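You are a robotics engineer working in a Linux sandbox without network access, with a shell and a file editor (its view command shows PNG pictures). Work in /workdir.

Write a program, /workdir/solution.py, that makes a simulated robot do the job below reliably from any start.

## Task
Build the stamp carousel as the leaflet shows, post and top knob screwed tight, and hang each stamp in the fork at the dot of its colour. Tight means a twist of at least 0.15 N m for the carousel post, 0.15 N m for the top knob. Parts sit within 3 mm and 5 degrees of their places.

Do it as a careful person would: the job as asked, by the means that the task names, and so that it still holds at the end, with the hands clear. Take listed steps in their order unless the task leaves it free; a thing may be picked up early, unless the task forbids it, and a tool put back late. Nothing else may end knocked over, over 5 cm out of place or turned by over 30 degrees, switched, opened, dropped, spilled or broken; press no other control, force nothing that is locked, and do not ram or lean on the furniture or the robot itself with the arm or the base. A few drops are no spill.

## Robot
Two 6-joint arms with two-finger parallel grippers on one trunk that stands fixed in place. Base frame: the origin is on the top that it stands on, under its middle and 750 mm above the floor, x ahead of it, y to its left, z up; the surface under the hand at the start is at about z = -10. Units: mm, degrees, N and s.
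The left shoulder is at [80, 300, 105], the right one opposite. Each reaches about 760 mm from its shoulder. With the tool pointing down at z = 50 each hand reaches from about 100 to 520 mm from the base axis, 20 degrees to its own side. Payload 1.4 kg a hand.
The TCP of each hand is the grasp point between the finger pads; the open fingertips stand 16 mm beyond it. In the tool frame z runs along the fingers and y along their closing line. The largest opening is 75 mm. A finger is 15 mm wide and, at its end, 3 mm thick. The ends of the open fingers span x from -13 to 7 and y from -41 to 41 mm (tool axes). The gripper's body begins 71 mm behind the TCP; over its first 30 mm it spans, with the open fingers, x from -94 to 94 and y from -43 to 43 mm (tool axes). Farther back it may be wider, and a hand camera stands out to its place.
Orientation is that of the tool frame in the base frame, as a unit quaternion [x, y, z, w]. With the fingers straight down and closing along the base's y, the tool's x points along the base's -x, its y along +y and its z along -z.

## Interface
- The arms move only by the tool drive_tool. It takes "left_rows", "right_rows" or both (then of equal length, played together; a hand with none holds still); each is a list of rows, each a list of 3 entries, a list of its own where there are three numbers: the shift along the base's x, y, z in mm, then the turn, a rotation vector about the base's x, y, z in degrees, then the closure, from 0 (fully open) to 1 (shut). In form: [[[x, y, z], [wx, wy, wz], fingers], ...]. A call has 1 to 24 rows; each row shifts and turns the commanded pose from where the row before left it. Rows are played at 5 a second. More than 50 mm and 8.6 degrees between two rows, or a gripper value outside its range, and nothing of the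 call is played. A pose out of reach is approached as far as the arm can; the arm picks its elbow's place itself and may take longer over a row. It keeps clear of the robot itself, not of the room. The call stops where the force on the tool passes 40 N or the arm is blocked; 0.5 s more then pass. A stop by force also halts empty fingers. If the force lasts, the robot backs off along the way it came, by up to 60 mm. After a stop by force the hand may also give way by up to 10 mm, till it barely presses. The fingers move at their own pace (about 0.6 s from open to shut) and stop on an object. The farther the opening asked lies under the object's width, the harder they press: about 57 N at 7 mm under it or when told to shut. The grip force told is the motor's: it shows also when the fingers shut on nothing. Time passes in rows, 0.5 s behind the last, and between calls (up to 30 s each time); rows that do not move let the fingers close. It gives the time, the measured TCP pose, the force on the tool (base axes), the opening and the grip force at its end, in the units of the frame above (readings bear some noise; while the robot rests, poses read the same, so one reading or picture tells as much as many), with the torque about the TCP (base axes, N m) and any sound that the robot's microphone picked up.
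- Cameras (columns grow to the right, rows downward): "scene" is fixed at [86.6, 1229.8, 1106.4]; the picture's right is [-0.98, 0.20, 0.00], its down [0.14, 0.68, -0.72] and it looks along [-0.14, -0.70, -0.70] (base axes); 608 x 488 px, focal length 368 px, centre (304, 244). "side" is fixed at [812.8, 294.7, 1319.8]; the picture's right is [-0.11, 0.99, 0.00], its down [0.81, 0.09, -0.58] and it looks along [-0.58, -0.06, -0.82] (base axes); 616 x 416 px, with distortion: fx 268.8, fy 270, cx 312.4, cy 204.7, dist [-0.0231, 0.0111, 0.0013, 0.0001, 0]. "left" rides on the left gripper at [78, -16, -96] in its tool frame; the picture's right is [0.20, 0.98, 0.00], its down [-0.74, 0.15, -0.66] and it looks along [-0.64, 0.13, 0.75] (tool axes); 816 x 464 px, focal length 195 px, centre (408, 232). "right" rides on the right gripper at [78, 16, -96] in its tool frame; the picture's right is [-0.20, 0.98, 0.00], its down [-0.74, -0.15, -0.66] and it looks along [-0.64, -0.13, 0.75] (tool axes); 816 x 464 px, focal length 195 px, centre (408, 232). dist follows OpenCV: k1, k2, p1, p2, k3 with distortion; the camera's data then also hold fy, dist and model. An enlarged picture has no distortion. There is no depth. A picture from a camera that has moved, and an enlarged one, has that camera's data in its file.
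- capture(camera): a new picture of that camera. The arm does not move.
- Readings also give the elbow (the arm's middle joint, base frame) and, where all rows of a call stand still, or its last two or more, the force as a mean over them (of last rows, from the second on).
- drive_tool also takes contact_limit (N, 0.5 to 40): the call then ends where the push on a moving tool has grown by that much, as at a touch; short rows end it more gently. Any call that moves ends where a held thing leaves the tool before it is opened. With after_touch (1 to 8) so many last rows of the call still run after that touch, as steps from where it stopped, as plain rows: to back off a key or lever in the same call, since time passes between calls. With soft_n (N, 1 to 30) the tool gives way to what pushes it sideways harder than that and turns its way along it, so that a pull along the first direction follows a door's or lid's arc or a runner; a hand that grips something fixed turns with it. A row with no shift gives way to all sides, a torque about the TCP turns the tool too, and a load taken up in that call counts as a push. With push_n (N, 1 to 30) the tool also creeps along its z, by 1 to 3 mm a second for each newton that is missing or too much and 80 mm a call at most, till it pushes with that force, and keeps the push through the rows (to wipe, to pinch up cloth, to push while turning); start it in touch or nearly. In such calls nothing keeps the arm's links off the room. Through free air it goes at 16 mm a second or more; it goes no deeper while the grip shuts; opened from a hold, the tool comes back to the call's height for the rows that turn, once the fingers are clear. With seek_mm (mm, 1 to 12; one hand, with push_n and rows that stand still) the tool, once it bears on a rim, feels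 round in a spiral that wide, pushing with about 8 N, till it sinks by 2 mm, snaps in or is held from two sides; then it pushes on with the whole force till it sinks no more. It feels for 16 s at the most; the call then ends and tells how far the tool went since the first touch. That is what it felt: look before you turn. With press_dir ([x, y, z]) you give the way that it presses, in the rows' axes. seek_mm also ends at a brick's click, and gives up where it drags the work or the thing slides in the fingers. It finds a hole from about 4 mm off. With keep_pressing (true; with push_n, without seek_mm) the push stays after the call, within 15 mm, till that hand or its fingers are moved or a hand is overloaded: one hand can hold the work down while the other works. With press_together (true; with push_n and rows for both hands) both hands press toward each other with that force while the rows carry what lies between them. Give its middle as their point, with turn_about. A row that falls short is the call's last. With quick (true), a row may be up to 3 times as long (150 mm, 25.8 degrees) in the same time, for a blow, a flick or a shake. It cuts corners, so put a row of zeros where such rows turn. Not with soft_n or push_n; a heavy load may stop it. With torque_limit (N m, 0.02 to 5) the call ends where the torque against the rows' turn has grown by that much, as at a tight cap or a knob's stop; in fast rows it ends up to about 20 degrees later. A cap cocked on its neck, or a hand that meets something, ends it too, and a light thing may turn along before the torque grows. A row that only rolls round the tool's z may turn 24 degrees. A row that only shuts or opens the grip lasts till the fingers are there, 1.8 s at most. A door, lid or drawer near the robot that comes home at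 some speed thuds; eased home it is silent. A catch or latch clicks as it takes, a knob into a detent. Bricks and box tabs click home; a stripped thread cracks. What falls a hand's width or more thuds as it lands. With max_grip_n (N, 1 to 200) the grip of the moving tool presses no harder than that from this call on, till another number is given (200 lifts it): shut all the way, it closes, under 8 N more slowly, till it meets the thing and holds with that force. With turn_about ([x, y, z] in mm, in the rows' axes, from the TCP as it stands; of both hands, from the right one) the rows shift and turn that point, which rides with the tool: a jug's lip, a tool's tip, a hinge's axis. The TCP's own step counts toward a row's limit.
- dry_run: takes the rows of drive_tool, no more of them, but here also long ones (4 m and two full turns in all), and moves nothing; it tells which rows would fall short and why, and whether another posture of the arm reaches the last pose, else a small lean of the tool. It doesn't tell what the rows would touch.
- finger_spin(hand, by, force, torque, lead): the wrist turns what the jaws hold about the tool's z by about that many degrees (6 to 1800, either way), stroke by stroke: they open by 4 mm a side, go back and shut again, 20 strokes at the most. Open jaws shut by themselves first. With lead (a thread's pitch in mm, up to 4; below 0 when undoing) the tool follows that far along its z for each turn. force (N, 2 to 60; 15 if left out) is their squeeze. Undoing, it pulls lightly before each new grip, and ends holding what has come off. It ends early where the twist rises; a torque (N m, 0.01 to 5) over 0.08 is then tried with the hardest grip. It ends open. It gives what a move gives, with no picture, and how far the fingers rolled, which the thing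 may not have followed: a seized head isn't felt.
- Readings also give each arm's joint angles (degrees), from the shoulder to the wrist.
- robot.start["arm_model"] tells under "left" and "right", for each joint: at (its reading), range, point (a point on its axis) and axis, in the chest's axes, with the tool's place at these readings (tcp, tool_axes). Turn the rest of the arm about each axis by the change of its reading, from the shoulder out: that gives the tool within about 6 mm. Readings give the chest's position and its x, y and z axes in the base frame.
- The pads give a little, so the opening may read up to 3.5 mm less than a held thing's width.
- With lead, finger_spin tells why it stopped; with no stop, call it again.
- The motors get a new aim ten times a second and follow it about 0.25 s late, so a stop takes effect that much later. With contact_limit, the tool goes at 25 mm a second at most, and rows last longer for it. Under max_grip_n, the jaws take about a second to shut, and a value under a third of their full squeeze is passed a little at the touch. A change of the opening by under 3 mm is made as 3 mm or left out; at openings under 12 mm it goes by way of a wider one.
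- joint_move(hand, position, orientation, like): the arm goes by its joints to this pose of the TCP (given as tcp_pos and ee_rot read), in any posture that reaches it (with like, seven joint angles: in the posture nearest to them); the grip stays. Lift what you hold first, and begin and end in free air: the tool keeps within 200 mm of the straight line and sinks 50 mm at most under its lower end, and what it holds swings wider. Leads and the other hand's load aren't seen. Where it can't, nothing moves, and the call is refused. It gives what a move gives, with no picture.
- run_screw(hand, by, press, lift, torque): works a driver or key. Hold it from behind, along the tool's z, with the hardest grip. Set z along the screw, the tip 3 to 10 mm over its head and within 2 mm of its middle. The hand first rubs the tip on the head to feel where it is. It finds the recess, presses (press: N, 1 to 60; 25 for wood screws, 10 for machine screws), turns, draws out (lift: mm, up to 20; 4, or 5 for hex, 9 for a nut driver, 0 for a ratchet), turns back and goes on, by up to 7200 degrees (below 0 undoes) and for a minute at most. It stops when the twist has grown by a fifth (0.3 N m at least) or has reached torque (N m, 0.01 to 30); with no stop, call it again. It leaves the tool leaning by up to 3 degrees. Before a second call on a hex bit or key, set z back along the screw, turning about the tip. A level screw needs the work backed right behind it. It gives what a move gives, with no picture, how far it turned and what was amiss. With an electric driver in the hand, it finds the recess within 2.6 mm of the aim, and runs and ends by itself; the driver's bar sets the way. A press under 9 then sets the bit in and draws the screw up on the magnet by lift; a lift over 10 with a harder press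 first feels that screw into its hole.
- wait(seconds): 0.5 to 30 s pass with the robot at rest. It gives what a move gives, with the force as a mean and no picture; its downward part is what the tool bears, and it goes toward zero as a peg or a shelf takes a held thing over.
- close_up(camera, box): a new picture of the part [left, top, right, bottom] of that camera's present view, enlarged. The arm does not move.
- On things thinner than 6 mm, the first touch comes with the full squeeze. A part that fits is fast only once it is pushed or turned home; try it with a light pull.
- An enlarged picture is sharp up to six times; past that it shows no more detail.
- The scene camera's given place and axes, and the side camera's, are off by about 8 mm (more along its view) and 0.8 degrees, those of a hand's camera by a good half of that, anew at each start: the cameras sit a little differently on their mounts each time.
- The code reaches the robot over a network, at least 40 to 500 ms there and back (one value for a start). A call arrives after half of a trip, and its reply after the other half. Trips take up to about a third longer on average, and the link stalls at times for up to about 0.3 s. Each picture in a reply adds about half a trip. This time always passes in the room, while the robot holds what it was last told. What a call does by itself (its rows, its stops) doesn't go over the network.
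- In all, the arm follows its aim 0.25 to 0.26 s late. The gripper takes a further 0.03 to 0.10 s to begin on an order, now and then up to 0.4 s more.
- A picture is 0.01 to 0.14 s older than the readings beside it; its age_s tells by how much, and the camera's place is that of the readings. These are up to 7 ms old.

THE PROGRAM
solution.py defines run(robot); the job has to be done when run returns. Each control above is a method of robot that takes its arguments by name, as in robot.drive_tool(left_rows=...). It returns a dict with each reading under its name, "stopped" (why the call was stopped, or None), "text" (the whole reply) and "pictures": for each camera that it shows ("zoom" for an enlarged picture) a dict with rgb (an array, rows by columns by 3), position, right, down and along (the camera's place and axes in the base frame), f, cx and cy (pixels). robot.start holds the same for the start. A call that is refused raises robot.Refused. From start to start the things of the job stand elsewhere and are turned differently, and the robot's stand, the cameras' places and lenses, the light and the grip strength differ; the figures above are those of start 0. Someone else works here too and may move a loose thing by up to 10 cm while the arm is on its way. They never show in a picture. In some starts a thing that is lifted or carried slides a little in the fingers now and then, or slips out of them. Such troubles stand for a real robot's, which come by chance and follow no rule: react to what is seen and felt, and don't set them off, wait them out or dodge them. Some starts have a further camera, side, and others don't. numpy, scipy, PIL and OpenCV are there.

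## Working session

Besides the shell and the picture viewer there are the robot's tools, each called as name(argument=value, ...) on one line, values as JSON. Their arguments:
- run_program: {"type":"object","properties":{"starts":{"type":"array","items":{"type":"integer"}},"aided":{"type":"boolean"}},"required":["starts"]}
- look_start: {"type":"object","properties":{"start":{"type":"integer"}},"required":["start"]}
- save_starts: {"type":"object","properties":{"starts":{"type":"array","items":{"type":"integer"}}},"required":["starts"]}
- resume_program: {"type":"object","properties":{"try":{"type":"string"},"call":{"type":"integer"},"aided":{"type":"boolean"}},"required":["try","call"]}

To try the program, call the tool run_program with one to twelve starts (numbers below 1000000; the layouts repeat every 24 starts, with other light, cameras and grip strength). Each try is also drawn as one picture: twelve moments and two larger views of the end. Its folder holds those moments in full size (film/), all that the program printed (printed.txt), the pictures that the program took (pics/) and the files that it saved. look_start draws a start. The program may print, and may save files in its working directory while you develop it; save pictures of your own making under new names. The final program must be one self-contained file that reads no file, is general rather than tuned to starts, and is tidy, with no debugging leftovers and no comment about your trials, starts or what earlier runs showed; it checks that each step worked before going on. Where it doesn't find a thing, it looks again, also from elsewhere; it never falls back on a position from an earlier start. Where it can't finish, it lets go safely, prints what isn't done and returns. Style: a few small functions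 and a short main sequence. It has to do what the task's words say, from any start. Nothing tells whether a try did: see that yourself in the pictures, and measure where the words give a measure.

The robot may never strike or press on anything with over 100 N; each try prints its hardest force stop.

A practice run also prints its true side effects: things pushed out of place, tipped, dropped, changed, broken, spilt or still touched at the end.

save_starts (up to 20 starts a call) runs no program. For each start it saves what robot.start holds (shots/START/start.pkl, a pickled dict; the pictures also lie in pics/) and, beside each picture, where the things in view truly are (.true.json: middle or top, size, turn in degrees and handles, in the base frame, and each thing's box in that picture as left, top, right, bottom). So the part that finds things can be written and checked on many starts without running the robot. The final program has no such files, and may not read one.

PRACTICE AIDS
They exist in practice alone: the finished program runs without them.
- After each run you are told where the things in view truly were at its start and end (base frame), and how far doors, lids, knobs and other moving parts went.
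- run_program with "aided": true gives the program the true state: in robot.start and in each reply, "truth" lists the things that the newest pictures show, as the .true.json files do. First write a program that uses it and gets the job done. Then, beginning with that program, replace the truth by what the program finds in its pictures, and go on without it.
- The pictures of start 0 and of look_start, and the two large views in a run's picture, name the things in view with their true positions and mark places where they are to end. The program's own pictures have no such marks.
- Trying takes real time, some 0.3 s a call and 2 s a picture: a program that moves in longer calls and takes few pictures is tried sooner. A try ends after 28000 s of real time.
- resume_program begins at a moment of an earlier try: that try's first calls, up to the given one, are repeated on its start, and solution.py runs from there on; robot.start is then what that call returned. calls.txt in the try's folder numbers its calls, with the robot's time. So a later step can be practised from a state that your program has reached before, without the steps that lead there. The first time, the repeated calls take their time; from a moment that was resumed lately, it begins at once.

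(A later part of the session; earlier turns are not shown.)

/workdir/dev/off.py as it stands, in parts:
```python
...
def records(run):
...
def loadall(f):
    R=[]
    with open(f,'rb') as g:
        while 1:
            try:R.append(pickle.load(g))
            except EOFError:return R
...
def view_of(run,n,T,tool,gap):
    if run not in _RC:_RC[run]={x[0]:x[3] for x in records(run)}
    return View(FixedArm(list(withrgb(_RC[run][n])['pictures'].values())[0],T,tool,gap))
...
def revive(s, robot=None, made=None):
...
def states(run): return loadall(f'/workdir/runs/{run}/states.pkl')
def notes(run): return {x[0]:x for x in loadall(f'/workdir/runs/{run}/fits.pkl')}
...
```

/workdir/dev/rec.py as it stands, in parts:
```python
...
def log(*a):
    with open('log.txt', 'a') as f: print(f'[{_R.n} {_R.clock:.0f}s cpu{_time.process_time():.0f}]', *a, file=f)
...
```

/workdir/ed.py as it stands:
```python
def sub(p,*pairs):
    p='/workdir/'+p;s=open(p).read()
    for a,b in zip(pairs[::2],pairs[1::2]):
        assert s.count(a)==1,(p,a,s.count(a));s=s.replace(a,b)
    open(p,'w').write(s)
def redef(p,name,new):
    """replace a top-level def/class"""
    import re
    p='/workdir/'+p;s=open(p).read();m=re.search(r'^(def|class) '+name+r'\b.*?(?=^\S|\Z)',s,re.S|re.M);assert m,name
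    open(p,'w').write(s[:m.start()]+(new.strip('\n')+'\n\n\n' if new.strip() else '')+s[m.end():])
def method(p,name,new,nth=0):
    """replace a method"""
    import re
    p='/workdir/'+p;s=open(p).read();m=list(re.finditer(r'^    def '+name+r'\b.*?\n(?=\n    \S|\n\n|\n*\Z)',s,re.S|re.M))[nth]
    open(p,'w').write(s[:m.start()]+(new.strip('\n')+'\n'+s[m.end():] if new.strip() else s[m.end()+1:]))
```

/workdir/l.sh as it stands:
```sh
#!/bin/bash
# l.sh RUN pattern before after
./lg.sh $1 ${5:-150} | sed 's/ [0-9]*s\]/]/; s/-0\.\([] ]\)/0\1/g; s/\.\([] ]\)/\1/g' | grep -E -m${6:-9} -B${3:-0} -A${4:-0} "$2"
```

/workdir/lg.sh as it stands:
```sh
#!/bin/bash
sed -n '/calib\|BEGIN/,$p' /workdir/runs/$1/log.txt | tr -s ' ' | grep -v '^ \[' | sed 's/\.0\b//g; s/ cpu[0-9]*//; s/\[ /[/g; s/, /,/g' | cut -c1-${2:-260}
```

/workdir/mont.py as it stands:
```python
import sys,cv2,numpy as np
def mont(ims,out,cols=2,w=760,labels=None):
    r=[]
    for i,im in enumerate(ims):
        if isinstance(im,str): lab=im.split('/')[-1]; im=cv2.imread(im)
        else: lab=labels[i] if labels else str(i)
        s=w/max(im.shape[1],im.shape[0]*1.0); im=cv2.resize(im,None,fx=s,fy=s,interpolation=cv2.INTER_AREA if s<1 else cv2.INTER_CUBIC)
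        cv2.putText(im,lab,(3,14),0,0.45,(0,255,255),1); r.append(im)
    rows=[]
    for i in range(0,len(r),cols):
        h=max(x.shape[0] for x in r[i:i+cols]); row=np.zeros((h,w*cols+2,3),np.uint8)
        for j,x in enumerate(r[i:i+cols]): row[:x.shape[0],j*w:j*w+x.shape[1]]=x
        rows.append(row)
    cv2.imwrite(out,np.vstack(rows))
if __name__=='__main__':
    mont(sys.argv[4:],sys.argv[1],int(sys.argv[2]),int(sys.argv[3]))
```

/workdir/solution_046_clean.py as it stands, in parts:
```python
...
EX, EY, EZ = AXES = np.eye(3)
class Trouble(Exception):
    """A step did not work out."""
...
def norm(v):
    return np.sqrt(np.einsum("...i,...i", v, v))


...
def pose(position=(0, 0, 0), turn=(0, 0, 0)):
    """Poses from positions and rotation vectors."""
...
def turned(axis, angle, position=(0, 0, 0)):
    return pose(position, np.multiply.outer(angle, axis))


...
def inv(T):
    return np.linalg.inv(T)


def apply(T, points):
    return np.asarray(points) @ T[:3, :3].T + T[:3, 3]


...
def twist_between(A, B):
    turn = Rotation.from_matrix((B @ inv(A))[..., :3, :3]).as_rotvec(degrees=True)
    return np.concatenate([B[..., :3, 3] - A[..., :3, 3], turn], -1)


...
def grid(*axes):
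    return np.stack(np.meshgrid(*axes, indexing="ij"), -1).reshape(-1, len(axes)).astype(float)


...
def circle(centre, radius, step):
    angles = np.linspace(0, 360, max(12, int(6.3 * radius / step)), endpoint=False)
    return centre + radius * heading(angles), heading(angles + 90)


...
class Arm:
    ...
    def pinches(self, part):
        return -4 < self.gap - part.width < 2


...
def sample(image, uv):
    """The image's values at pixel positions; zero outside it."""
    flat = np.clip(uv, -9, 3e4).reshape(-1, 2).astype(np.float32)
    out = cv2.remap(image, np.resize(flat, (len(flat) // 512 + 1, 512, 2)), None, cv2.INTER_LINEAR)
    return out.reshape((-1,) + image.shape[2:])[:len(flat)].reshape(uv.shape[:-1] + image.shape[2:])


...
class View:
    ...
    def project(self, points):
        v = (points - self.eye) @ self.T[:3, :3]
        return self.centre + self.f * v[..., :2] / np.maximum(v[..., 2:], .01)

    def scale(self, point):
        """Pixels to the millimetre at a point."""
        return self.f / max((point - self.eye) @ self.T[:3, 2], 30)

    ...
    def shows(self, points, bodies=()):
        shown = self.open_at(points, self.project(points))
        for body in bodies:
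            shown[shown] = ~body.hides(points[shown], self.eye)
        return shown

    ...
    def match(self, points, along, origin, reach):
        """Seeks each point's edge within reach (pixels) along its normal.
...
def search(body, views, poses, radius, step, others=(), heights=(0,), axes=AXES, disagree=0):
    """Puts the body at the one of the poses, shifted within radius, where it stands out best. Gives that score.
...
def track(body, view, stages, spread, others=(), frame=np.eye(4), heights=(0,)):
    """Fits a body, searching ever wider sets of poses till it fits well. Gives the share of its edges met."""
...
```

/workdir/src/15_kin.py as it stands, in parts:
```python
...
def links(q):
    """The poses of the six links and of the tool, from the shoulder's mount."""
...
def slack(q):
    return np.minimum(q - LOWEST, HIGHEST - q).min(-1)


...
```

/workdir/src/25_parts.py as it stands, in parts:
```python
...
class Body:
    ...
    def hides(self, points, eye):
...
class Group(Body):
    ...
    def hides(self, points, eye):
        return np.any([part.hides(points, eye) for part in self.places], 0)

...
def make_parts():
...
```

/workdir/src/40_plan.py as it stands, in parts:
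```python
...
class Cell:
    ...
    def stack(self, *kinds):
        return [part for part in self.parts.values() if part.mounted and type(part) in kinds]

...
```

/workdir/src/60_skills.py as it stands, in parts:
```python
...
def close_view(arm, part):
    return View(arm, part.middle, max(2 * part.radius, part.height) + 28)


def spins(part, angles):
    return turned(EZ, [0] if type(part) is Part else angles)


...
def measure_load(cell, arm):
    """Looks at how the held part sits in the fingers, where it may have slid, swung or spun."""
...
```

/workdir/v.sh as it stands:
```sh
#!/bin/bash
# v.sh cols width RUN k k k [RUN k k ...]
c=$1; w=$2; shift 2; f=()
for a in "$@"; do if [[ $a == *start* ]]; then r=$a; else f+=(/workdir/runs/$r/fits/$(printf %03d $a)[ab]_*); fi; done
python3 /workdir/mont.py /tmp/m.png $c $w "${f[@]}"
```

```bash
cd /workdir; ./l.sh 048_start342 "BEGIN install orange" 0 62 170 1
```

```text
[633] BEGIN install orange stamp
[633] grasp fetch left 40 240 cost 17
[635] #158 refit orange stamp 0.54 at [146.7 -216.3 -1 ] lean 1.5 moved [0.4 0.5 -0.3 -1.2 0.5 2.7] err [-3 2 -1] y1 t0
[635] #159 refit orange stamp 0.48 at [146.7 -216.1 -1 ] lean 0.3 moved [0.1 0.3 0 -0.1 -0.3 -1.1] err [-3 1 -1] y0 t0
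[636] rock settle [157.1 -193.5 88.5] [0.3 -1.6 0.4 0 -0.1 0 ] [0 -1 -1] 39.2
[638] rock settle [149.4 -208.7 62.2] [0.3 0.9 -2.7 0.4 0 0 ] [0 0 -1] 39.2
[639] rock settle [149.5 -210.6 66.4] [0.3 -1 1.4 -0.3 0 0 ] [0 0 -2] 39.2
[642] #160 measure_load orange stamp 0.56 at [147.5 -214.1 29 ] lean 1.7 moved [-1.6 0.4 2 1.4 1.7 0 ] err [-1 1 1] y0 t2
[646] rock settle [431.8 61.3 122 ] [0.5 -1.5 1.2 -0.4 0 0.2] [2 -4 1] 21.2
[647] #161 refit_stack wheel 0.68 at [381.8 -17 83.1] lean 2.9 moved [-0.5 0.2 0.5 -0.4 0.4 -0.5] err [-1 2 4] y-1 t3
[648] #162 measure_load orange stamp 0.65 at [442.1 66.8 57.3] lean 6.2 moved [0.8 1 0.2 2.5 -2.2 -7.8] err [0 2 0] y-8 t4
[650] rock settle [433.7 65.1 121.3] [-0.5 1.4 0.4 -0.2 -0.2 -0.2] [-1 1 -1] 21.2
[651] #163 refit_stack wheel 0.67 at [382.3 -15.9 83.1] lean 2.9 moved [0.5 1.1 0 -0.2 -0.1 0 ] err [-1 3 4] y-1 t3
[652] #164 measure_load orange stamp 0.56 at [441.1 69.2 55.7] lean 2.3 moved [0.4 1.2 -0.6 -0.1 0.7 1.5] err [2 3 0] y-7 t1
[654] rock settle [414.2 37 117 ] [-1.2 -0.9 -0.8 0.1 0.2 -0.1] [1 -1 1] 21.2
[655] #165 refit_stack wheel 0.52 at [380.9 -17.3 83.4] lean 2.6 moved [-1.4 -1.4 0.3 0.6 0.5 1.1] err [-2 1 4] y0 t3
[657] rock settle [412.8 36.2 110.1] [0.3 1 -0.7 0.5 -0.1 0.2] [-2 2 -2] 21.2
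[658] #166 refit_stack wheel 0.50 at [380.9 -18 83.2] lean 1.8 moved [0 -0.6 -0.2 -0.9 0.6 1.1] err [-2 1 4] y0 t2
[659] rock settle [413.2 37.2 106.6] [1.5 1.6 -2.8 0.4 0 0.1] [4 -5 2] 21.2
[660] rock settle [410.6 37.4 111 ] [-1.1 1.8 1.6 0.1 -0.1 0 ] [-2 4 -2] 21.2
[661] rock settle [411.3 36.9 111.7] [-0.4 1.3 2.3 0.3 0.1 -0.2] [2 -3 0] 21.2
[662] rock settle [411.9 36.3 108.8] [0.2 0.7 -0.6 0 0.1 0 ] [2 -1 0] 21.2
[663] #167 refit_stack wheel 0.52 at [380.4 -18.8 83.2] lean 1.4 moved [-0.6 -0.8 -0.1 -1 0.5 0.7] err [-2 1 4] y0 t2
[664] rock settle [411.5 36.7 107.9] [0.7 1.1 -0.2 0.5 0.1 0 ] [2 -1 -1] 21.2
[665] #168 refit_stack wheel 0.50 at [380.4 -19 82.8] lean 1.4 moved [0 -0.3 -0.3 -0.1 0.1 0.8] err [-2 1 3] y-0 t2
[668] #169 refit_stack wheel 0.51 at [381 -18.4 82.8] lean 0.7 moved [0.6 0.6 0 0.1 1.4 0.1] err [-3 2 3] y-0 t1
[669] #170 check_seat orange stamp 0.30 at [416.2 39.4 40.4] lean 0.6 moved [0 0 0 0 0 0] err [-1 1 -1] y-0 t1
[669] seat orange stamp True True score 0.83
[669] DONE install orange stamp:[414,41,62] y154 t1
[669] BEGIN install white stamp
[669] grasp fetch right 32 285 cost 13
[672] #171 refit white stamp 0.66 at [441.1 -185.1 8.6] lean 1.8 moved [2.9 0.9 -2.4 -0.1 -0.9 -0.5] err [-3 -1 1] y-1 t0
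[672] #172 refit white stamp 0.52 at [440.8 -185.1 8.5] lean 0.6 moved [-0.3 0 -0.1 -0.3 -0.5 0 ] err [-3 0 0] y-1 t0
[674] rock settle [420.6 -192 99.3] [0.1 0.2 -0.1 0 0.1 0.1] [-1 0 -2] 39.2
[676] rock settle [435.1 -186.8 74.4] [0.1 0 -0.6 0 -0.1 0 ] [0 0 -2] 39.2
[679] #173 measure_load white stamp 0.64 at [440.8 -187.8 37.3] lean 2.9 moved [0 -1.8 1.8 -2 -1 0.2] err [-3 -3 2] y-1 t2
[682] rock settle [474.7 3.2 114.1] [-1.5 -0.8 -0.9 -0.1 0 0 ] [-3 -2 -2] 21.2
[683] #174 refit_stack wheel 0.72 at [380.9 -21 83.1] lean 0.4 moved [-0.1 -2.6 0.3 1 -0.4 -0.4] err [-3 -1 4] y-1 t1
[684] #175 measure_load white stamp 0.52 at [480.1 6.4 49.7] lean 2.1 moved [3 -0.4 -0.2 1.3 -2.3 -1.3] err [0 -3 1] y-2 t2
[685] rock settle [476.2 1.1 113.2] [-0.6 0.5 -3.7 -0.3 0.4 0 ] [4 2 1] 21.2
[686] rock settle [476.9 1.1 119.4] [0 0.6 2.6 0.2 -0.2 0.1] [0 1 -1] 21.2
[687] rock settle [478.7 0.7 115.5] [1.9 0.2 -1.3 0 0 -0.1] [4 3 2] 21.2
[688] #176 refit_stack wheel 0.83 at [381.6 -20.4 82 ] lean 0.5 moved [0.7 0.6 -1.1 -0.4 -0.3 -0.2] err [-2 -1 2] y-1 t1
[689] #177 measure_load white stamp 0.49 at [481.6 3.1 51.2] lean 0.5 moved [-1.1 0.2 0.4 -0.7 0.6 1.8] err [-2 -2 1] y0 t4
[691] rock settle [446.4 -6.4 117.7] [0.5 0.3 4.4 0.2 -0.3 -0.1] [1 1 0] 21.2
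[692] rock settle [445.7 -7.7 111.5] [-0.3 -1 -1.8 -0.1 0.2 0 ] [0 0 -2] 21.2
[693] #178 refit_stack wheel 0.60 at [381.8 -21.2 81.7] lean 1.2 moved [0.2 -0.8 -0.3 -0.4 -0.5 -0.6] err [-1 -1 2] y-0 t1
[694] rock settle [444.8 -8.2 106.8] [0.7 0.2 0.8 0.1 -0.2 0 ] [1 2 1] 21.2
[695] #179 refit_stack wheel 0.62 at [381.1 -20.5 81.7] lean 0.5 moved [-0.6 0.7 -0.1 0.1 0.9 -0.2] err [-3 -1 2] y-0 t0
[698] #180 refit_stack wheel 0.67 at [381.7 -20.3 81.7] lean 0.4 moved [0.6 0.3 0.1 0.3 -0.2 0.1] err [-2 0 2] y-0 t0
[699] #181 check_seat white stamp 0.54 at [451.1 -5.1 40.6] lean 0.5 moved [0 0 0 0 0 0] err [0 -1 0] y-0 t0
[699] seat white stamp False False score 0.50
[699] TROUBLE the white stamp does not sit right ['run','run','build','attempt','install']
[699] BEGIN recover white stamp
[705] #182 refit_stack wheel 0.64 at [380.7 -20.5 80.4] lean 0.3 moved [-1 -0.2 1.4 -0.2 -0.2 -5.1] err [-3 -1 1] y-0 t0
[707] #183 refit_stack wheel 0.64 at [379.2 -18.8 80.2] lean 0.3 moved [-1.5 1.7 -0.1 0 0 0.2] err [-4 1 1] y-0 t0
[708] #184 check_seat yellow stamp 0.77 at [394.6 -85 38.9] lean 0.3 moved [0 0 0 0 0 0] err [-3 1 -2] y-0 t0
[708] seat yellow stamp True True score 1.12
[709] #185 check_seat green stamp 0.61 at [344.4 -76 38.8] lean 0.3 moved [0 0 0 0 0 0] err [-5 1 -2] y0 t0
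[709] seat green stamp True True score 0.97
[710] #186 check_seat white stamp 0.69 at [448 -3.5 38.8] lean 0.3 moved [0 0 0 0 0 0] err [-3 1 -2] y-0 t0
[710] seat white stamp True False score 1.05
[711] #187 check_seat orange stamp 0.65 at [415.1 39 38.5] lean 0.4 moved [0 0 0 0 0 0] err [-2 1 -2] y-0 t0
```

```bash
cd /workdir/dev; cat h3.py; python3 h3.py 048 2>&1 | cut -c1-220
```

```text
from off import *
for run in sorted(sum([[p.split('/')[-2] for p in glob.glob('/workdir/runs/'+a+'*/drives.pkl')] for a in sys.argv[1:]],[])):
  R=records(run);D=loadall(f'/workdir/runs/{run}/drives.pkl');TT={n:{t['name']:t for t in r.get('truth') or [] if 'centre' in t} for n,name,kw,r in R if r['pictures']};s=run
  for a,b in zip(D,D[1:]):
    if b['by'][-3:]==['hang','release','grip']:
        c=a['load'].split()[0];o=[]
        for rng in (range(b['n'],0,-1),range(b['n'],b['n']+30)):
            for n in rng:
                T=TT.get(n,{});t=[v for k,v in T.items() if k.startswith(c+' ')]
                if t and 'stamp wheel' in T: o.append((T['stamp wheel']['yaw'],wrap(t[0]['yaw']-T['stamp wheel']['yaw']-45*list(COLOURS).index(c))));break
        if len(o)==2: s+=f" {c[:3]} w{wrap(o[1][0]-o[0][0]):.0f} {o[0][1]:.0f}>{o[1][1]:.0f} |"
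  print(s)
048_start332 yel w0 0>0 | gre w0 0>0 | blu w0 0>0 | red w0 0>0 | bla w0 -1>-1 | ora w0 -1>-1 | whi w0 -1>-1 | pur w0 1>1 |
048_start334 yel w0 1>1 | gre w0 0>0 | blu w0 0>0 | red w0 0>0 | bla w0 -1>-1 | ora w0 0>0 | whi w0 -1>-1 | pur w0 2>2 |
048_start342 yel w0 0>0 | gre w0 -1>-1 | blu w0 0>0 | red w0 -1>-1 | bla w0 -1>-1 | ora w0 5>5 | whi w0 0>0 | whi w0 0>0 | pur w0 0>0 |
048_start343 yel w0 1>1 | gre w0 1>1 | blu w0 0>0 | red w0 0>0 | bla w-2 -1>-1 | ora w0 0>0 | whi w0 0>0 | pur w0 1>1 |
048_start344 yel w0 1>1 | gre w0 0>0 | blu w0 1>1 | red w0 1>1 | bla w0 -1>-1 | ora w0 -1>-1 | whi w0 0>0 | pur w0 -1>-1 |
048_start345 yel w0 0>0 | gre w0 2>2 | blu w0 0>0 | red w0 0>0 | bla w0 -2>-2 | ora w0 0>-1 | whi w0 0>0 | pur w0 0>0 |
048_start347 yel w0 -2>-2 | gre w0 0>0 | blu w0 1>1 | red w0 -1>-1 | bla w0 0>0 | ora w0 0>0 | whi w0 0>0 | pur w0 -1>-1 |
048_start348 yel w0 1>1 | gre w0 1>1 | blu w0 -1>-1 | red w0 1>1 | bla w0 0>0 | ora w0 0>0 | whi w0 1>1 | pur w0 0>0 |
048_start349 yel w0 1>1 | gre w0 -1>-1 | blu w0 1>1 | red w0 -2>-2 | bla w0 -2>-2 | ora w-1 -1>0 | whi w0 0>0 | pur w0 1>1 |
048_start350 yel w0 0>0 | gre w0 0>0 | blu w0 -1>-1 | red w0 -1>-1 | bla w0 -1>-1 | ora w0 -1>-1 | whi w0 -2>-2 | pur w0 0>0 |
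048_start351 yel w0 0>0 | gre w0 -2>-2 | blu w0 0>0 | red w0 0>-1 | bla w0 1>1 | ora w0 0>-1 | whi w0 1>1 | pur w0 1>1 |
```

```bash
cd /workdir; ./v.sh 3 640 048_start342 160 162 164; cat > dev/p5.py <<'E'
import glob,re,collections,sys
rows=[]
for f in sorted(glob.glob('/workdir/runs/0[34]*/log.txt')):
    run=f.split('/')[-2]; tilt=None; prev=''
    for l in open(f):
        m=re.search(r'grasp fetch (\w+) (-?\d+) (\d+)',l)
        if m: tilt=m.groups()
        m=re.search(r'#(\d+) measure_load (\w+) stamp ([\d.]+) .* y(-?\d+) t',l)
        if m and 'refit_stack' in prev: rows.append((run,int(m[1]),m[2],float(m[3]),int(m[4]),tilt))
        prev=l
if __name__=='__main__':
    print(len(rows),sorted(collections.Counter(abs(r[4]) for r in rows).items()))
    for r in rows:
        if 3<=abs(r[4]): print(r)
E
python3 dev/p5.py
```

```text
439 [(0, 271), (1, 145), (2, 17), (3, 2), (4, 1), (7, 1), (8, 1), (180, 1)]
('031_start0', 124, 'green', 0.71, 4, ('left', '-40', '270'))
('036_start231', 113, 'green', 0.62, -180, ('left', '8', '330'))
('036_start237', 131, 'red', 0.51, -3, ('left', '48', '90'))
('043_start328', 161, 'white', 0.51, 3, ('left', '24', '240'))
('048_start342', 162, 'orange', 0.65, -8, ('left', '40', '240'))
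('048_start342', 164, 'orange', 0.56, -7, ('left', '40', '240'))
```

View /tmp/m.png

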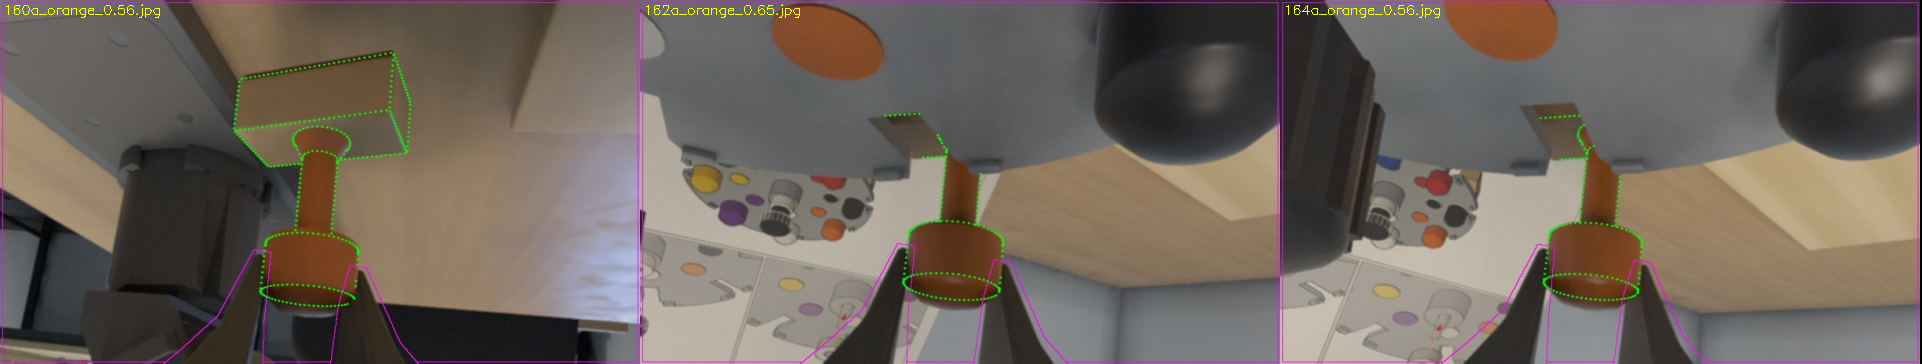

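```bash
cd /workdir/dev; cat > p6.py <<'E'
from off import *
from p5 import rows
import collections
N={};H=collections.defaultdict(list)
for run,k,c,share,y,tilt in rows:
    if run not in N:N[run]=notes(run)
    x=N[run][k];P=make_parts();O=[]
    for m,U in x[4]:P[m].T=U;O.append(P[m])
    st=P[c+' stamp'];eye=x[2][-1][1][:3,3];pts=apply(x[6],grid((-18,18),(-8,8),[17]))
    f=1-np.any([b.hides(pts,eye) for b in O],0).mean()
    H[f].append((abs(y),abs(twist_between(x[6],x[1][0][1])[5])))
for f in sorted(H):
    a=np.array([h for h in H[f] if h[0]<90]);print(f,len(a),'err',np.bincount(a[:,0].astype(int)),'moved',np.bincount(a[:,1].round().astype(int)))
E
python3 p6.py
```

```text
0.0 6 err [1 1 2 0 0 0 0 1 1] moved [0 2 2 1 0 0 0 0 1]
0.25 2 err [1 0 0 1] moved [0 1 0 0 1]
0.5 87 err [51 34  2] moved [59 26  1  0  1]
0.75 21 err [ 9 11  1] moved [15  5  0  1]
1.0 322 err [209  99  12   1   1] moved [219  88  12   3]
```

```bash
cd /workdir; python3 - <<'E'
from ed import *
redef('src/60_skills.py','measure_load','''def measure_load(cell, arm):
    """Looks at how the held part sits in the fingers, where it may have slid, swung or spun.

    A stamp's spin shows only in its block, and is left alone while the wheel hides that."""
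    part, view = arm.load, close_view(arm, arm.load)
    corners = apply(part.T, grid((-18, 18), (-8, 8), [17]))
    spin = .3 if isinstance(part, Stamp) and cell.wheel.hides(corners, view.eye).mean() > .5 else 6
    swings = view.tool @ turned(EY, np.arange(-16, 17, 4), 10 * EZ) @ pose(-10 * EZ) @ part.in_hand
    spun = spins(part, spin * np.linspace(-2, 2, 7))
    stages = [(poses, 8) for poses in ([part.T], part.T @ spun, np.vstack(swings[:, None] @ spun))]
    pads = view.tool @ turned(EX, 90)
    share = track(part, view, stages, (2, 2, .5, spin / 3, spin, 5), cell.stack(Wheel, Stamp), pads, (-1, 0, 1))
    if share < .3 or not arm.pinches(part):
        raise Trouble(f"the {part.name} has slipped")
    part.in_hand = inv(view.tool) @ part.T
''')
E
./l.sh 048_start347 "BEGIN install post" 0 75 165 1 | grep -v "check_seat\|seat post\|refit_stack\|tried"
```

```text
[107] BEGIN install post
[107] grasp set_aside left 90 240 cost 69
[109] #54 refit post 0.82 at [531.2 30.8 16.2] lean 96.9 moved [0.9 0.6 -2.8 -0.2 0.3 -0.1] err [-1 -1 1] y-0 t97
[111] rock settle [553.6 74.4 50.7] [-0.3 0.4 -2.2 0.2 0.1 0 ] [2 0 -1] 32
[113] rock settle [561.6 56.7 27.5] [1.1 -0.1 5.6 -0.4 -0.6 0 ] [-4 0 0] 32
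[114] rock settle [561.1 56.4 26.3] [0.6 -0.4 4.3 -0.2 -0.3 0.2] [-2 0 0] 32
[115] rock settle [561.1 56.2 26.1] [0.6 -0.6 4.1 -0.4 0 0.1] [0 0 1] 32
[116] rock settle [560.9 56.3 26.2] [0.4 -0.5 4.2 -0.3 -0.2 0.1] [3 0 3] 32
[117] rock settle [561.4 56.4 26 ] [0.9 -0.4 4 -0.6 -0.4 0 ] [10 -2 4] 32
[118] rock settle [561.3 56.2 26 ] [0.8 -0.6 4.1 -0.4 -0.3 0.1] [-1 0 2] 32
[119] rock settle [561.5 56.1 26 ] [1 -0.7 4 -0.3 -0.1 -0.2] [6 -1 5] 32
[120] rock settle [562.7 56.3 26 ] [2.2 -0.5 4 -0.4 -0.4 0 ] [10 -2 4] 32
[123] #55 measure_load post 0.72 at [531.8 27 38.5] lean 96.7 moved [-0.2 -1.3 -1.1 0.3 -0.3 0.6] err [-1 -2 2] y-0 t97
[124] TEXT drive_tool stopped in row 6 (left hand): the held thing left the tool; the commanded pose is now the measured one
[124] TROUBLE stopped in row 6 (left hand): the held thing left the tool; the commanded pose is now the measured one ['stack_on','fetch','set_aside','put_down',
[124] BEGIN recover post
[136] #56 refit wheel 0.95 at [587.5 262.2 8 ] lean 0.6 moved [-4.6 -1.9 4 -0.4 0.4 2.9] err [-1 -2 0] y-0 t0
[136] #57 refit wheel 0.95 at [587.5 262.2 8 ] lean 0.5 moved [0 0 0 -0.4 0.3 0 ] err [-1 -2 0] y-0 t0
[183] find_parts 17 ['post']
[187] examine post [503 128 20] off 40 FOUND err [-2 -1 2] y0 t89 lean 88 votes []
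[187] #65 examine post 1.35 at [494 118.6 12.1] lean 90.2 moved [0 0 0 0 0 0] err [0 -4 -4] y0 t89
[187] #66 examine post 1.35 at [493.9 122.5 14.5] lean 88.4 moved [0 0 0 0 0 0] err [0 1 0] y0 t89
[187] DONE recover post:[526,148,13] y-43 t89
[187] BEGIN install post
[187] TROUBLE no grasp within reach ['build','attempt','install','stack_on','fetch','set_aside','cheapest']
[187] grasp drag_out left 32 30 cost -26
[189] #67 refit post 0.73 at [495.1 122.9 16.7] lean 88.7 moved [3.2 2.4 0.1 -0.2 0.3 0.4] err [1 1 2] y0 t89
[191] rock settle [504.2 132.7 22.8] [-1.6 -0.4 0 -0.2 0 -0.1] [-2 0 -1] 40
[195] BEGIN recover post
[201] #68 refit wheel 0.91 at [585.8 246.6 8.2] lean 0.1 moved [-1.7 -3.6 4.2 -0.1 0 -0.4] err [-1 -1 1] y0 t0
[201] #69 refit wheel 0.91 at [585.8 246.6 8.3] lean 0.1 moved [0 0 0 -0.1 0 0 ] err [-1 -1 1] y0 t0
[249] find_parts 17 ['post']
[253] examine post [500 68 20] off 38 FOUND err [-4 0 4] y-0 t91 lean 91 votes []
[253] #77 examine post 1.22 at [491.3 55.9 11.8] lean 88.3 moved [0 0 0 0 0 0] err [1 -3 1] y-0 t91
[253] #78 examine post 1.22 at [491.5 60.6 12.6] lean 90.6 moved [0 0 0 0 0 0] err [0 2 0] y-0 t91
[253] DONE recover post:[524,83,9] y-58 t91
[253] BEGIN install post
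[253] grasp set_aside left 70 240 cost 60
[255] #79 refit post 0.81 at [490.8 57.7 14.3] lean 91.1 moved [3.3 -0.9 -2.2 -0.3 0.4 -0.4] err [0 -1 1] y-0 t91
[257] rock settle [522.7 112.4 57.1] [0.1 0.3 0.3 0 0 0.1] [-6 0 -2] 31.6
[259] rock settle [521.7 86.2 26.7] [-0.5 -1.4 3.6 -0.5 -0.1 0.1] [-5 0 -2] 31.6
[260] rock settle [522.6 86.1 26.6] [0.4 -1.5 3.5 -0.6 0.1 -0.1] [4 -1 1] 31.6
[261] rock settle [522.8 86.4 26.5] [0.6 -1.2 3.3 -0.3 -0.3 0 ] [4 0 1] 31.6
[262] rock settle [523.1 87 26.3] [0.9 -0.6 3.2 -0.5 -0.2 0 ] [-7 0 0] 31.6
[263] rock settle [522.7 86.6 26.4] [0.5 -1 3.3 -0.7 -0.1 0.1] [8 -1 2] 31.6
[264] rock settle [522.6 86.7 26.4] [0.4 -0.9 3.3 -0.7 -0.3 -0.1] [8 -1 2] 31.6
[267] #80 measure_load post 0.73 at [490.6 56.5 37.9] lean 91 moved [0.8 0.3 -0.1 0.4 -0.4 0.7] err [0 -2 2] y-0 t91
[270] #81 measure_load post 0.75 at [337.7 384.7 40.4] lean 90.5 moved [0 0 0.3 -0.1 0 0 ] err [2 -1 1] y-0 t91
[272] rock settle [331.5 344.3 31.8] [0.3 0.9 -0.7 0.3 0.1 -0.1] [3 -1 -3] 15.2
[273] rock touch_down [329.3 344 25.6] [-1.9 0.6 0.8 0.3 0 -0.1] [0 1 -2] 15.2
[274] rock touch_down [332.4 346.9 24.2] [1.3 3.5 5.6 1.4 -0.7 0 ] [1 -1 1] 15.2
[277] #82 refit post 0.75 at [332.3 387.9 15 ] lean 96.5 moved [-5.1 2.8 1.7 5.9 -0.7 1.9] err [1 0 0] y-0 t97
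[277] grasp fetch left 55 240 cost 20
[279] #83 refit post 0.77 at [333 387.5 14.5] lean 96.5 moved [0.7 -0.4 -0.5 0 0 0.1] err [2 -1 0] y-0 t97
```

```bash
cd /workdir; ./l.sh 048_start351 "TROUBLE the hand is blocked" 12 0 165 1; cd dev; cat > p7.py <<'E'
from off import *
for run in sys.argv[1:]:
  last={}
  for n,name,kw,r in records(run):
    for t in r.get('truth') or []:
        if 'centre' in t and any(k in t['name'] for k in('board','leaflet','foot')):
            c=np.array(t['centre']);p=last.get(t['name'])
            if p is not None and norm(c-p[1])>1.9:print(run,p[0],n,t['name'],p[1],c)
            last[t['name']]=(n,c)
E
python3 p7.py $(cd ../runs; ls -d 048*)
```

```text
[84] #41 examine collar 1.90 at [356.3 285.7 0.5] lean 0.4 moved [0 0 0 0 0 0] err [0 -1 1] y0 t0
[88] examine spacer [525 503 12] off 9 FOUND err [-1 0 3] y0 t0 lean 0 votes []
[88] tried 1.78/0 0.81/90 0.74/92 0.73/35 0.72/32 0.66/88 0.58/32
[88] #42 examine spacer 1.78 at [518.4 497.1 7.7] lean 0.3 moved [0 0 0 0 0 0] err [0 1 0] y0 t0
[88] #43 examine spacer 1.78 at [517.3 496.8 7.9] lean 0.2 moved [0 0 0 0 0 0] err [-1 0 1] y0 t0
[88] BEGIN install post
[88] grasp fetch left 55 255 cost 20
[90] #44 refit post 0.69 at [510.3 128.3 15 ] lean 92.2 moved [1.5 0.6 -2.9 -0.9 -0.1 -0.5] err [0 0 2] y0 t91
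[91] rock settle [492 204.5 63.1] [0.1 -0.4 0.7 -0.2 -0.2 0.1] [-3 0 -1] 32.4
[94] rock settle [507 178.2 34.2] [2.1 4 12 0 -0.8 0.7] [-3 1 5] 32.4
[95] rock settle [507.6 177.5 33.9] [2.7 3.2 11.7 0 -0.7 0.9] [0 2 7] 32.4
[96] rock settle [507.6 177.3 33.9] [2.7 3 11.7 -0.1 -0.5 0.8] [-3 1 7] 32.4
[96] TROUBLE the hand is blocked ['install','stack_on','fetch','pick','clasp','reach_for','settle']
048_start347 192 193 carousel parts board [551. 267.   6.] [549. 248.   6.]
048_start347 710 711 carousel foot [368. 112.  11.] [368. 114.  11.]
048_start350 565 566 carousel foot [352.  97.  14.] [352.  99.  14.]
```

```bash
cd /workdir; ./v.sh 3 620 048_start347 54 67 79 048_start351 44; ./l.sh 048_start351 "BEGIN install post" 0 9 165 2 | tail -10; ./l.sh 048_start351 "calib|find_furn" 0 0 250; ls runs/048_start351/film
```

```text
[155] BEGIN install post
[155] grasp fetch left -55 60 cost 24
[158] #56 refit post 0.66 at [510.6 128.1 15.4] lean 91.8 moved [1.1 -0.7 -0.9 -0.3 0 0.3] err [1 0 3] y0 t91
[159] rock settle [478.6 203.5 58 ] [-0.9 0.2 -0.1 -0.1 0 -0.1] [1 1 1] 32.4
[161] rock settle [506.6 173.7 26.5] [3.7 0 4.5 -0.3 -0.7 0.1] [0 -1 1] 32.4
[162] rock settle [504.5 172.9 26.4] [1.6 -0.8 4.4 -0.2 -0.6 0.1] [-2 1 1] 32.4
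[163] rock settle [504.5 173 26.3] [1.6 -0.7 4.3 -0.4 -0.8 -0.3] [-2 1 2] 32.4
[164] rock settle [504.4 172.2 26.2] [1.5 -1.5 4.2 -0.4 -0.6 -0.1] [1 1 2] 32.4
[165] rock settle [504.3 172.6 26 ] [1.4 -1.1 4 -0.3 -0.9 -0.4] [-2 1 3] 32.4
[166] rock settle [504.7 172.5 26 ] [1.8 -1.2 4 -0.6 -0.2 -0.3] [1 0 3] 32.4
[32] calib left [[0.02,0.66,-0.84,-0.47,-0.26,0.62],[0,0.02,0.03,0.61,0.86,0],[0.12,-0,-0.02,0.02,0.07,0.2],[-0,0,4.23,-0.46,-1.02,0],[-7.99,0.85,7.99,-0.29,1.02,-0.11]]
[32] #13 find_furnishings box 0.94 at [542.5 349.5 7.4] lean 0.5 moved [1.7 2.8 -0.6 -0.3 -0.4 0 ] 
[32] #14 find_furnishings box 0.82 at [169.3 54.3 8.5] lean 0.6 moved [-2.7 0.5 0.5 -0.5 -0.3 1.5] 
[32] #15 find_furnishings box 0.66 at [458.4 43.2 2.6] lean 63.2 moved [1.4 1.1 2.6 0.4 -0.3 -1.3] 
00_0s.png
01_48s.png
02_138s.png
03_207s.png
04_293s.png
05_472s.png
06_654s.png
07_1007s.png
08_1181s.png
09_1384s.png
10_1702s.png
11_1979s.png
```

View /tmp/m.png

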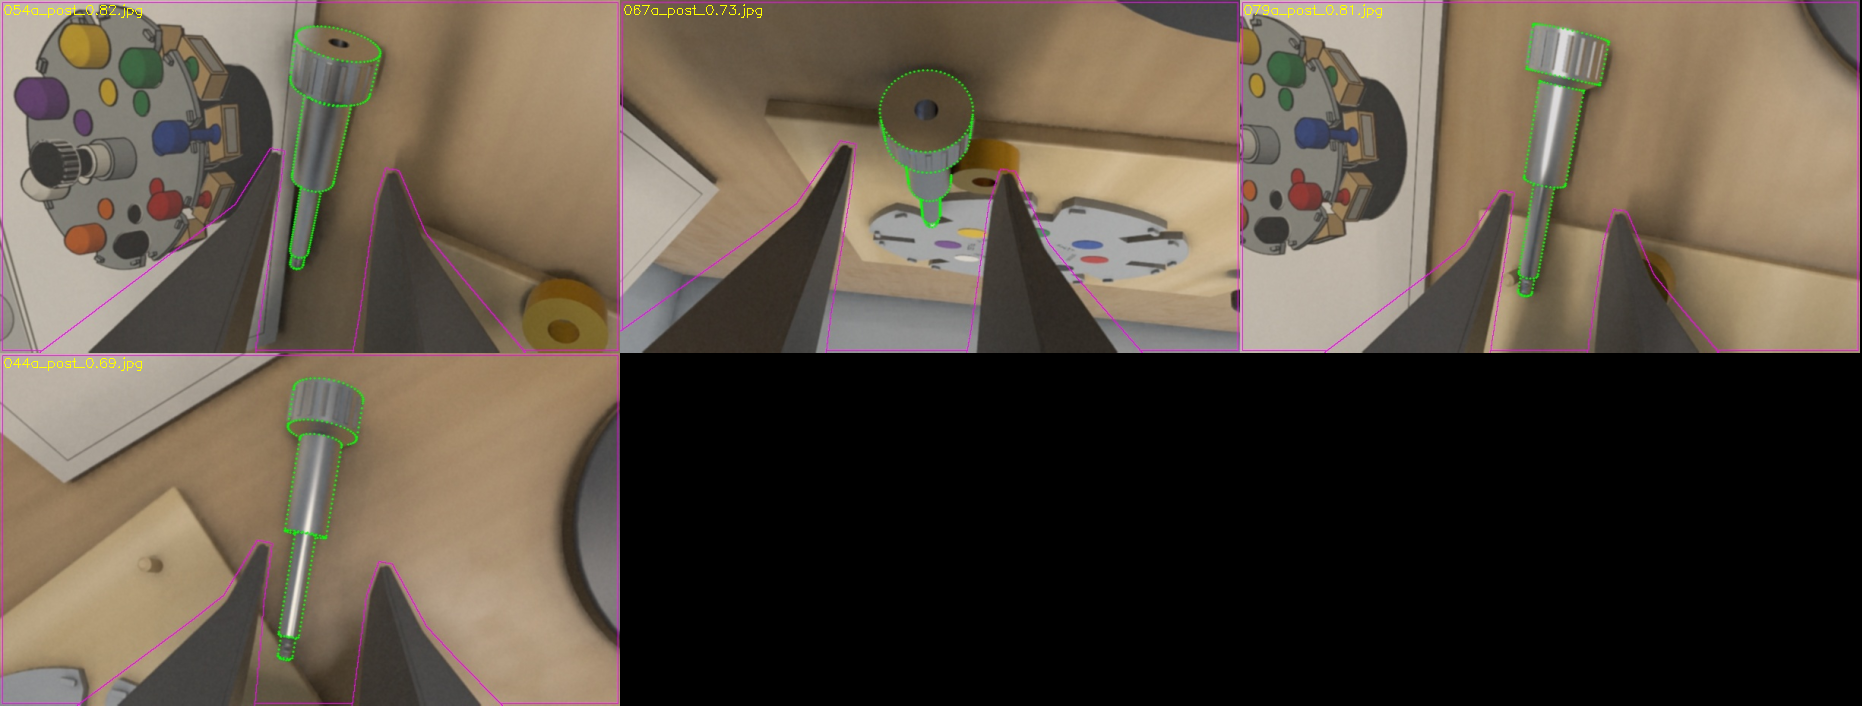

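```bash
cd /workdir/dev; cat > p8.py <<'E'
from off import *
import re
for f in sorted(glob.glob('/workdir/runs/0[34]*/log.txt')):
    run=f.split('/')[-2]
    if not os.path.exists(f[:-7]+'drives.pkl'):continue
    D=loadall(f[:-7]+'drives.pkl');L={}
    for l in open(f):
        m=re.match(r'\[(\d+) .*rock settle \[(.*?)\] \[(.*?)\]',l)
        if m:L[int(m[1])]=np.array(m[3].split(),float)
    for a,b,c in zip(D,D[1:],D[2:]):
        if a['by'][-3:]==['reach_for','settle','rock'] and b['by'][-1]=='grip' and a['n'] in L:
            T=a['tool'];tip=apply(T,grid((-5.7,5.7),(-a['gap']/2,a['gap']/2),[16]))[:,2].min();e=L[a['n']]
            if e[2]>2.4:
                M=pose((60,300 if a['arm']=='left' else -300,105))
                print(run,a['n'],c['load'],'r',round(norm((T-M)[:2,3])),'tip',tip.round(1),'res',e[2],'cmd z',(M@links(a['a'])[-1])[2,3].round(1),'read z',(M@links(a['m'])[-1])[2,3].round(1),'a-m',(a['a']-a['m']).round(1),'slack',slack(a['m']).round(1),a['m'].round(),a['F'])
E
python3 p8.py; cat ../src/15_kin.py | head -20
```

```text
031_start0 118 post r 265 tip 8.2 res 5.1 cmd z -5.6 read z 7.9 a-m [-0.6  2.2  1.3 -2.5 -0.2  0.9] slack 35.0 [ 54.  23.  33.  51. -35. -62.] [-2.3, 3.0, 10.7]
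031_start11 124 post r 558 tip 2.2 res 4.1 cmd z 12.3 read z 19.2 a-m [-0.   0.7 -0.2  0.3  1.   0.2] slack 15.6 [-15.  60. -42.  54. -26. -59.] [-8.6, 2.3, 0.4]
031_start11 151 post r 257 tip 6.9 res 4.6 cmd z 7.2 read z 19.2 a-m [-0.6  1.9  1.4 -2.6 -0.9  0.6] slack 21.2 [ 22.  28.  25.  65. -34. -53.] [2.8, 4.2, 9.7]
031_start14 105 post r 523 tip 5.1 res 3.9 cmd z 8.4 read z 14.9 a-m [-0.1  0.7 -0.1 -0.4  0.7  0.2] slack 33.8 [-14.  49. -24.  45. -22. -33.] [-1.3, 0.6, 1.8]
031_start14 206 post r 258 tip 7.7 res 4.4 cmd z 6.0 read z 17.3 a-m [-0.6  1.9  1.4 -2.  -0.2  0.6] slack 33.6 [ 22.  20.  37.  52. -38. -59.] [1.0, 4.0, 14.0]
031_start15 121 post r 466 tip 10.5 res 5.7 cmd z 9.6 read z 23.7 a-m [-0.1  1.6  0.4 -0.1  0.5 -0.1] slack 21.8 [  1.  42.  -6.  51. -37. -94.] [-4.9, -1.2, 4.6]
031_start15 803 purple stamp r 180 tip 10.6 res 5.1 cmd z 18.2 read z 30.0 a-m [-0.   0.2  0.3 -3.   3.6  0.7] slack 22.8 [-14.  -7.  59.  48. -37. -49.] [1.1, 1.5, 6.1]
031_start2 156 post r 567 tip 6.0 res 3.6 cmd z 13.1 read z 19.6 a-m [ 0.2  0.5  0.2 -0.  -0.3 -0.2] slack 32.9 [ 29.  50. -25.  30.  33. -15.] [3.2, 0.6, 1.9]
031_start2 1104 purple stamp r 376 tip 4.3 res 3.6 cmd z 5.6 read z 12.7 a-m [ 0.1  0.9  0.2 -0.7  0.1 -0.1] slack 9.2 [-28.  47. -21.  77.  12.  14.] [-1.6, 0.4, 3.3]
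031_start20 605 purple stamp r 288 tip 11.2 res 3.8 cmd z 13.1 read z 21.6 a-m [-0.   0.5  0.5 -2.3  0.4  0.1] slack 11.3 [-50.  35.   2.  75. -15. -29.] [2.3, -1.5, 3.0]
031_start21 590 red stamp r 180 tip 4.5 res 5.0 cmd z 5.8 read z 17.8 a-m [-1.1  3.   2.4 -3.2 -1.9  0.9] slack 23.1 [  5.  13.  44.  63. -24. -63.] [0.8, 6.1, 18.9]
031_start6 241 collar r 557 tip 2.5 res 4.1 cmd z 22.5 read z 30.5 a-m [ 0.1  1.  -0.2  0.3  0.2 -0. ] slack 49.0 [44. 41. -9. 14. 14. 15.] [-2.0, -3.0, 0.5]
031_start9 101 post r 555 tip 4.4 res 2.5 cmd z 8.2 read z 9.8 a-m [-0.   0.3 -0.5  0.7  0.   0.2] slack 58.1 [-19.  38.   0.   9.  -8.  29.] [-4.3, 1.1, -0.2]
034_start37 93 post r 510 tip 3.3 res 2.5 cmd z 19.1 read z 21.6 a-m [ 0.   0.8 -1.   0.8  0.2  0.2] slack 18.0 [ -9.  58. -40.  61. -31. -35.] [-3.7, 0.3, 0.5]
034_start37 169 post r 473 tip 3.2 res 2.9 cmd z 17.2 read z 21.0 a-m [-0.   0.5 -0.2 -0.6  0.7  0.2] slack 46.9 [ -4.  39.  -6.  39. -28. -50.] [-2.9, -0.5, 1.0]
034_start37 196 post r 275 tip 7.8 res 5.2 cmd z 5.9 read z 19.5 a-m [-0.6  2.4  1.5 -2.2 -0.8  0.7] slack 26.0 [ 28.  27.  25.  60. -36. -52.] [-1.3, 3.3, 11.4]
034_start43 860 knob r 421 tip 3.7 res 4.7 cmd z 16.8 read z 27.3 a-m [-0.3  1.3 -0.1 -1.5  1.   0.4] slack 37.8 [-39.  37.  -5.  48. -40.  20.] [1.1, 1.1, 3.7]
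034_start47 646 orange stamp r 240 tip 1.7 res 2.7 cmd z 10.7 read z 14.7 a-m [ 0.2  0.3  0.4 -1.  -0.5 -0.2] slack 33.3 [-81.  15.  40.  53.  32.  47.] [-0.5, -0.9, 2.5]
034_start49 385 knob r 491 tip 13.0 res 5.8 cmd z 17.9 read z 30.8 a-m [ 0.2  0.8  1.2 -1.  -0.7 -0.1] slack 17.4 [ 65.  47. -14.  53.  41.  99.] [3.2, 5.2, 5.5]
036_start229 120 post r 274 tip 6.8 res 4.0 cmd z 10.3 read z 20.6 a-m [-0.8  1.8  1.8 -2.2 -0.7  0.7] slack 32.8 [ 33.   9.  49.  34. -41. -83.] [-0.8, 4.7, 13.0]
036_start230 101 post r 525 tip 2.9 res 3.9 cmd z 6.1 read z 13.0 a-m [-0.   0.9 -0.5  0.3  0.8  0.4] slack 35.2 [-14.  48. -23.  43. -21. -33.] [-1.6, 1.0, 1.6]
036_start230 127 post r 259 tip 7.2 res 4.8 cmd z 5.5 read z 17.1 a-m [ 0.4  2.   1.3 -2.   0.6 -0.6] slack 22.5 [-22.  28.  26.  63.  34.  51.] [2.9, -1.8, 9.7]
043_start325 93 post r 511 tip 5.0 res 2.6 cmd z 15.8 read z 17.7 a-m [-0.2 -0.3  0.7 -0.3  0.8  0. ] slack 15.9 [ -9.  59. -42.  62. -31. -35.] [-3.6, -0.1, 0.0]
043_start325 123 post r 276 tip 7.2 res 4.1 cmd z 2.7 read z 14.0 a-m [-0.9  2.2  1.7 -2.4 -0.9  1.1] slack 33.2 [ 32.  11.  48.  33. -41. -83.] [-1.0, 7.2, 14.3]
043_start326 106 post r 526 tip 5.0 res 4.8 cmd z 2.4 read z 12.5 a-m [-0.1  0.6  0.8 -0.2  1.1  0.2] slack 33.6 [-14.  49. -24.  44. -22. -33.] [3.6, 0.1, 3.7]
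043_start326 133 post r 258 tip 6.8 res 4.4 cmd z 4.7 read z 15.9 a-m [ 0.3  2.   1.3 -2.1  0.9 -0.8] slack 23.0 [-22.  28.  26.  63.  34.  52.] [-0.2, -2.3, 10.3]
047_start332 616 purple stamp r 290 tip 11.6 res 2.5 cmd z 20.5 read z 23.6 a-m [-0.1  0.4  0.1 -0.5  0.2 -0.2] slack 16.7 [-52.  30.   6.  69. -10. -32.] [1.3, -2.8, 2.3]
048_start332 611 purple stamp r 367 tip 3.2 res 2.5 cmd z 20.4 read z 24.2 a-m [-0.1  0.7 -0.1 -0.7 -0.3  0.2] slack 36.6 [-81.  26.   6.  49. -21.  26.] [0.5, 3.4, 0.1]
048_start334 219 collar r 429 tip 4.0 res 2.6 cmd z 12.8 read z 16.0 a-m [ 0.1  0.5 -0.1 -0.1  0.3 -0.3] slack 31.9 [-16.  39. -13.  54.  24. -22.] [-6.4, 1.7, -0.1]
048_start342 236 collar r 558 tip 3.5 res 2.7 cmd z 19.2 read z 20.6 a-m [ 0.1  0.3 -0.2  0.1  0.2  0.1] slack 50.0 [44. 41. -8. 12. 16.  6.] [-3.4, -5.3, -1.1]
048_start347 120 post r 559 tip 3.7 res 4.0 cmd z 16.1 read z 22.9 a-m [-0.2  0.1  1.  -0.5  0.6  0.2] slack 13.2 [-15.  60. -45.  56. -25. -59.] [10.3, -1.9, 3.5]
048_start347 264 post r 509 tip 3.8 res 3.3 cmd z 19.6 read z 24.8 a-m [-0.1  0.3 -0.   0.   1.2  0.1] slack 16.2 [-11.  60. -42.  65. -37. -49.] [7.9, -1.2, 2.3]
048_start347 291 post r 272 tip 7.0 res 4.2 cmd z 7.5 read z 18.2 a-m [ 0.8  2.   1.  -2.4  0.5 -0.4] slack 37.2 [-22.  18.  38.  49.  39.  65.] [-4.5, -2.1, 10.9]
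048_start348 247 wheel r 512 tip 18.3 res 2.5 cmd z 28.0 read z 27.7 a-m [-0.   0.1 -0.2 -0.1  0.   0.1] slack 34.4 [ -4.  44. -24.  46.   3.  -6.] [-7.0, 0.3, -1.7]
048_start349 92 post r 512 tip 3.7 res 2.7 cmd z 17.7 read z 20.1 a-m [ 0.1  0.5 -0.5  0.1  0.2  0.2] slack 16.5 [-10.  59. -42.  62. -31. -35.] [-7.3, 1.0, -1.1]
048_start349 119 post r 274 tip 8.0 res 4.7 cmd z 5.3 read z 17.1 a-m [-0.9  2.2  1.5 -2.2 -0.4  1.1] slack 32.7 [ 33.  10.  49.  33. -41. -83.] [-2.2, 4.4, 14.4]
048_start350 119 post r 525 tip 3.5 res 4.0 cmd z 13.7 read z 20.9 a-m [-0.1  0.5  0.3 -0.2  0.9  0.2] slack 32.8 [-14.  48. -25.  45. -22. -33.] [0.9, -0.3, 2.3]
048_start350 147 post r 257 tip 7.8 res 5.1 cmd z 13.0 read z 25.6 a-m [ 0.4  1.8  1.5 -2.4  0.4 -0.5] slack 20.1 [-22.  27.  25.  66.  34.  50.] [0.4, -2.2, 10.7]
048_start350 229 post r 255 tip 7.6 res 5.1 cmd z 12.8 read z 25.3 a-m [ 0.4  1.9  1.7 -2.4  0.6 -0.6] slack 20.6 [-23.  27.  26.  65.  34.  51.] [1.7, -2.7, 11.7]
048_start351 168 post r 462 tip 3.8 res 4.1 cmd z 6.7 read z 15.2 a-m [-0.   0.6  0.9 -0.5  0.4  0.1] slack 42.0 [-11.  20.  28.   5. -28.  74.] [1.8, 0.1, 4.5]
# ---------------------------------------------------------------- kinematics

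JOINTS = [((0, 0, 0), EZ), ((20, 0, 0), EY), ((0, 0, 264), EY),
          ((245, 0, 60), EY), ((74, 0, 0), EZ), ((0, 0, 0), EX)]
FLANGE = pose((166.3, 0, -44), (0, 90, 0))
LOWEST = np.array([-140, -80, -58, -85, -85, -116])
HIGHEST = np.array([140, 110, 82, 86, 85, 116])
MASSES = [(0, (0, 0, 0)), (1.3, (0, 0, 132)), (1, (122, 0, 30)),
          (.45, (74, 0, 0)), (.9, (56, 0, 0)), (.2, (86, 0, -44))]


def links(q):
    """The poses of the six links and of the tool, from the shoulder's mount."""
    T, frames = np.eye(4), []
    for angle, (offset, axis) in zip(np.moveaxis(q, -1, 0), JOINTS):
        T = T @ turned(axis, angle, offset)
        frames.append(T)
    return frames + [T @ FLANGE]
```

```bash
cd /workdir/dev; cat > p9.py <<'E'
from off import *
run='048_start334';st=[s for s in states(run) if s[1][0]=='find_parts'][-1];cell=revive(st[2]);ims=[]
P=apply(cell.boards[0].T,grid(np.arange(-130,130,.5),np.arange(-150,150,.5),[0])).reshape(520,600,3)
V=[view_of(run,*v[:4]) for v in st[1][1]];V.sort(key=lambda v:-v.shows(P[::20,::20].reshape(-1,3)).mean()*v.scale(cell.boards[0].T[:3,3]))
for v in V[:3]:
    im=sample(v.image,v.project(P))[:,:,::-1].astype(np.uint8).copy()
    for x,y in((89,112),(-18,26)):cv2.circle(im,(2*(y+150),2*(x+130)),14,(0,255,0),1)
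    ims.append(im)
cv2.imwrite('/tmp/m.png',np.hstack(ims))
E
python3 p9.py
```

```text
(no output)
```

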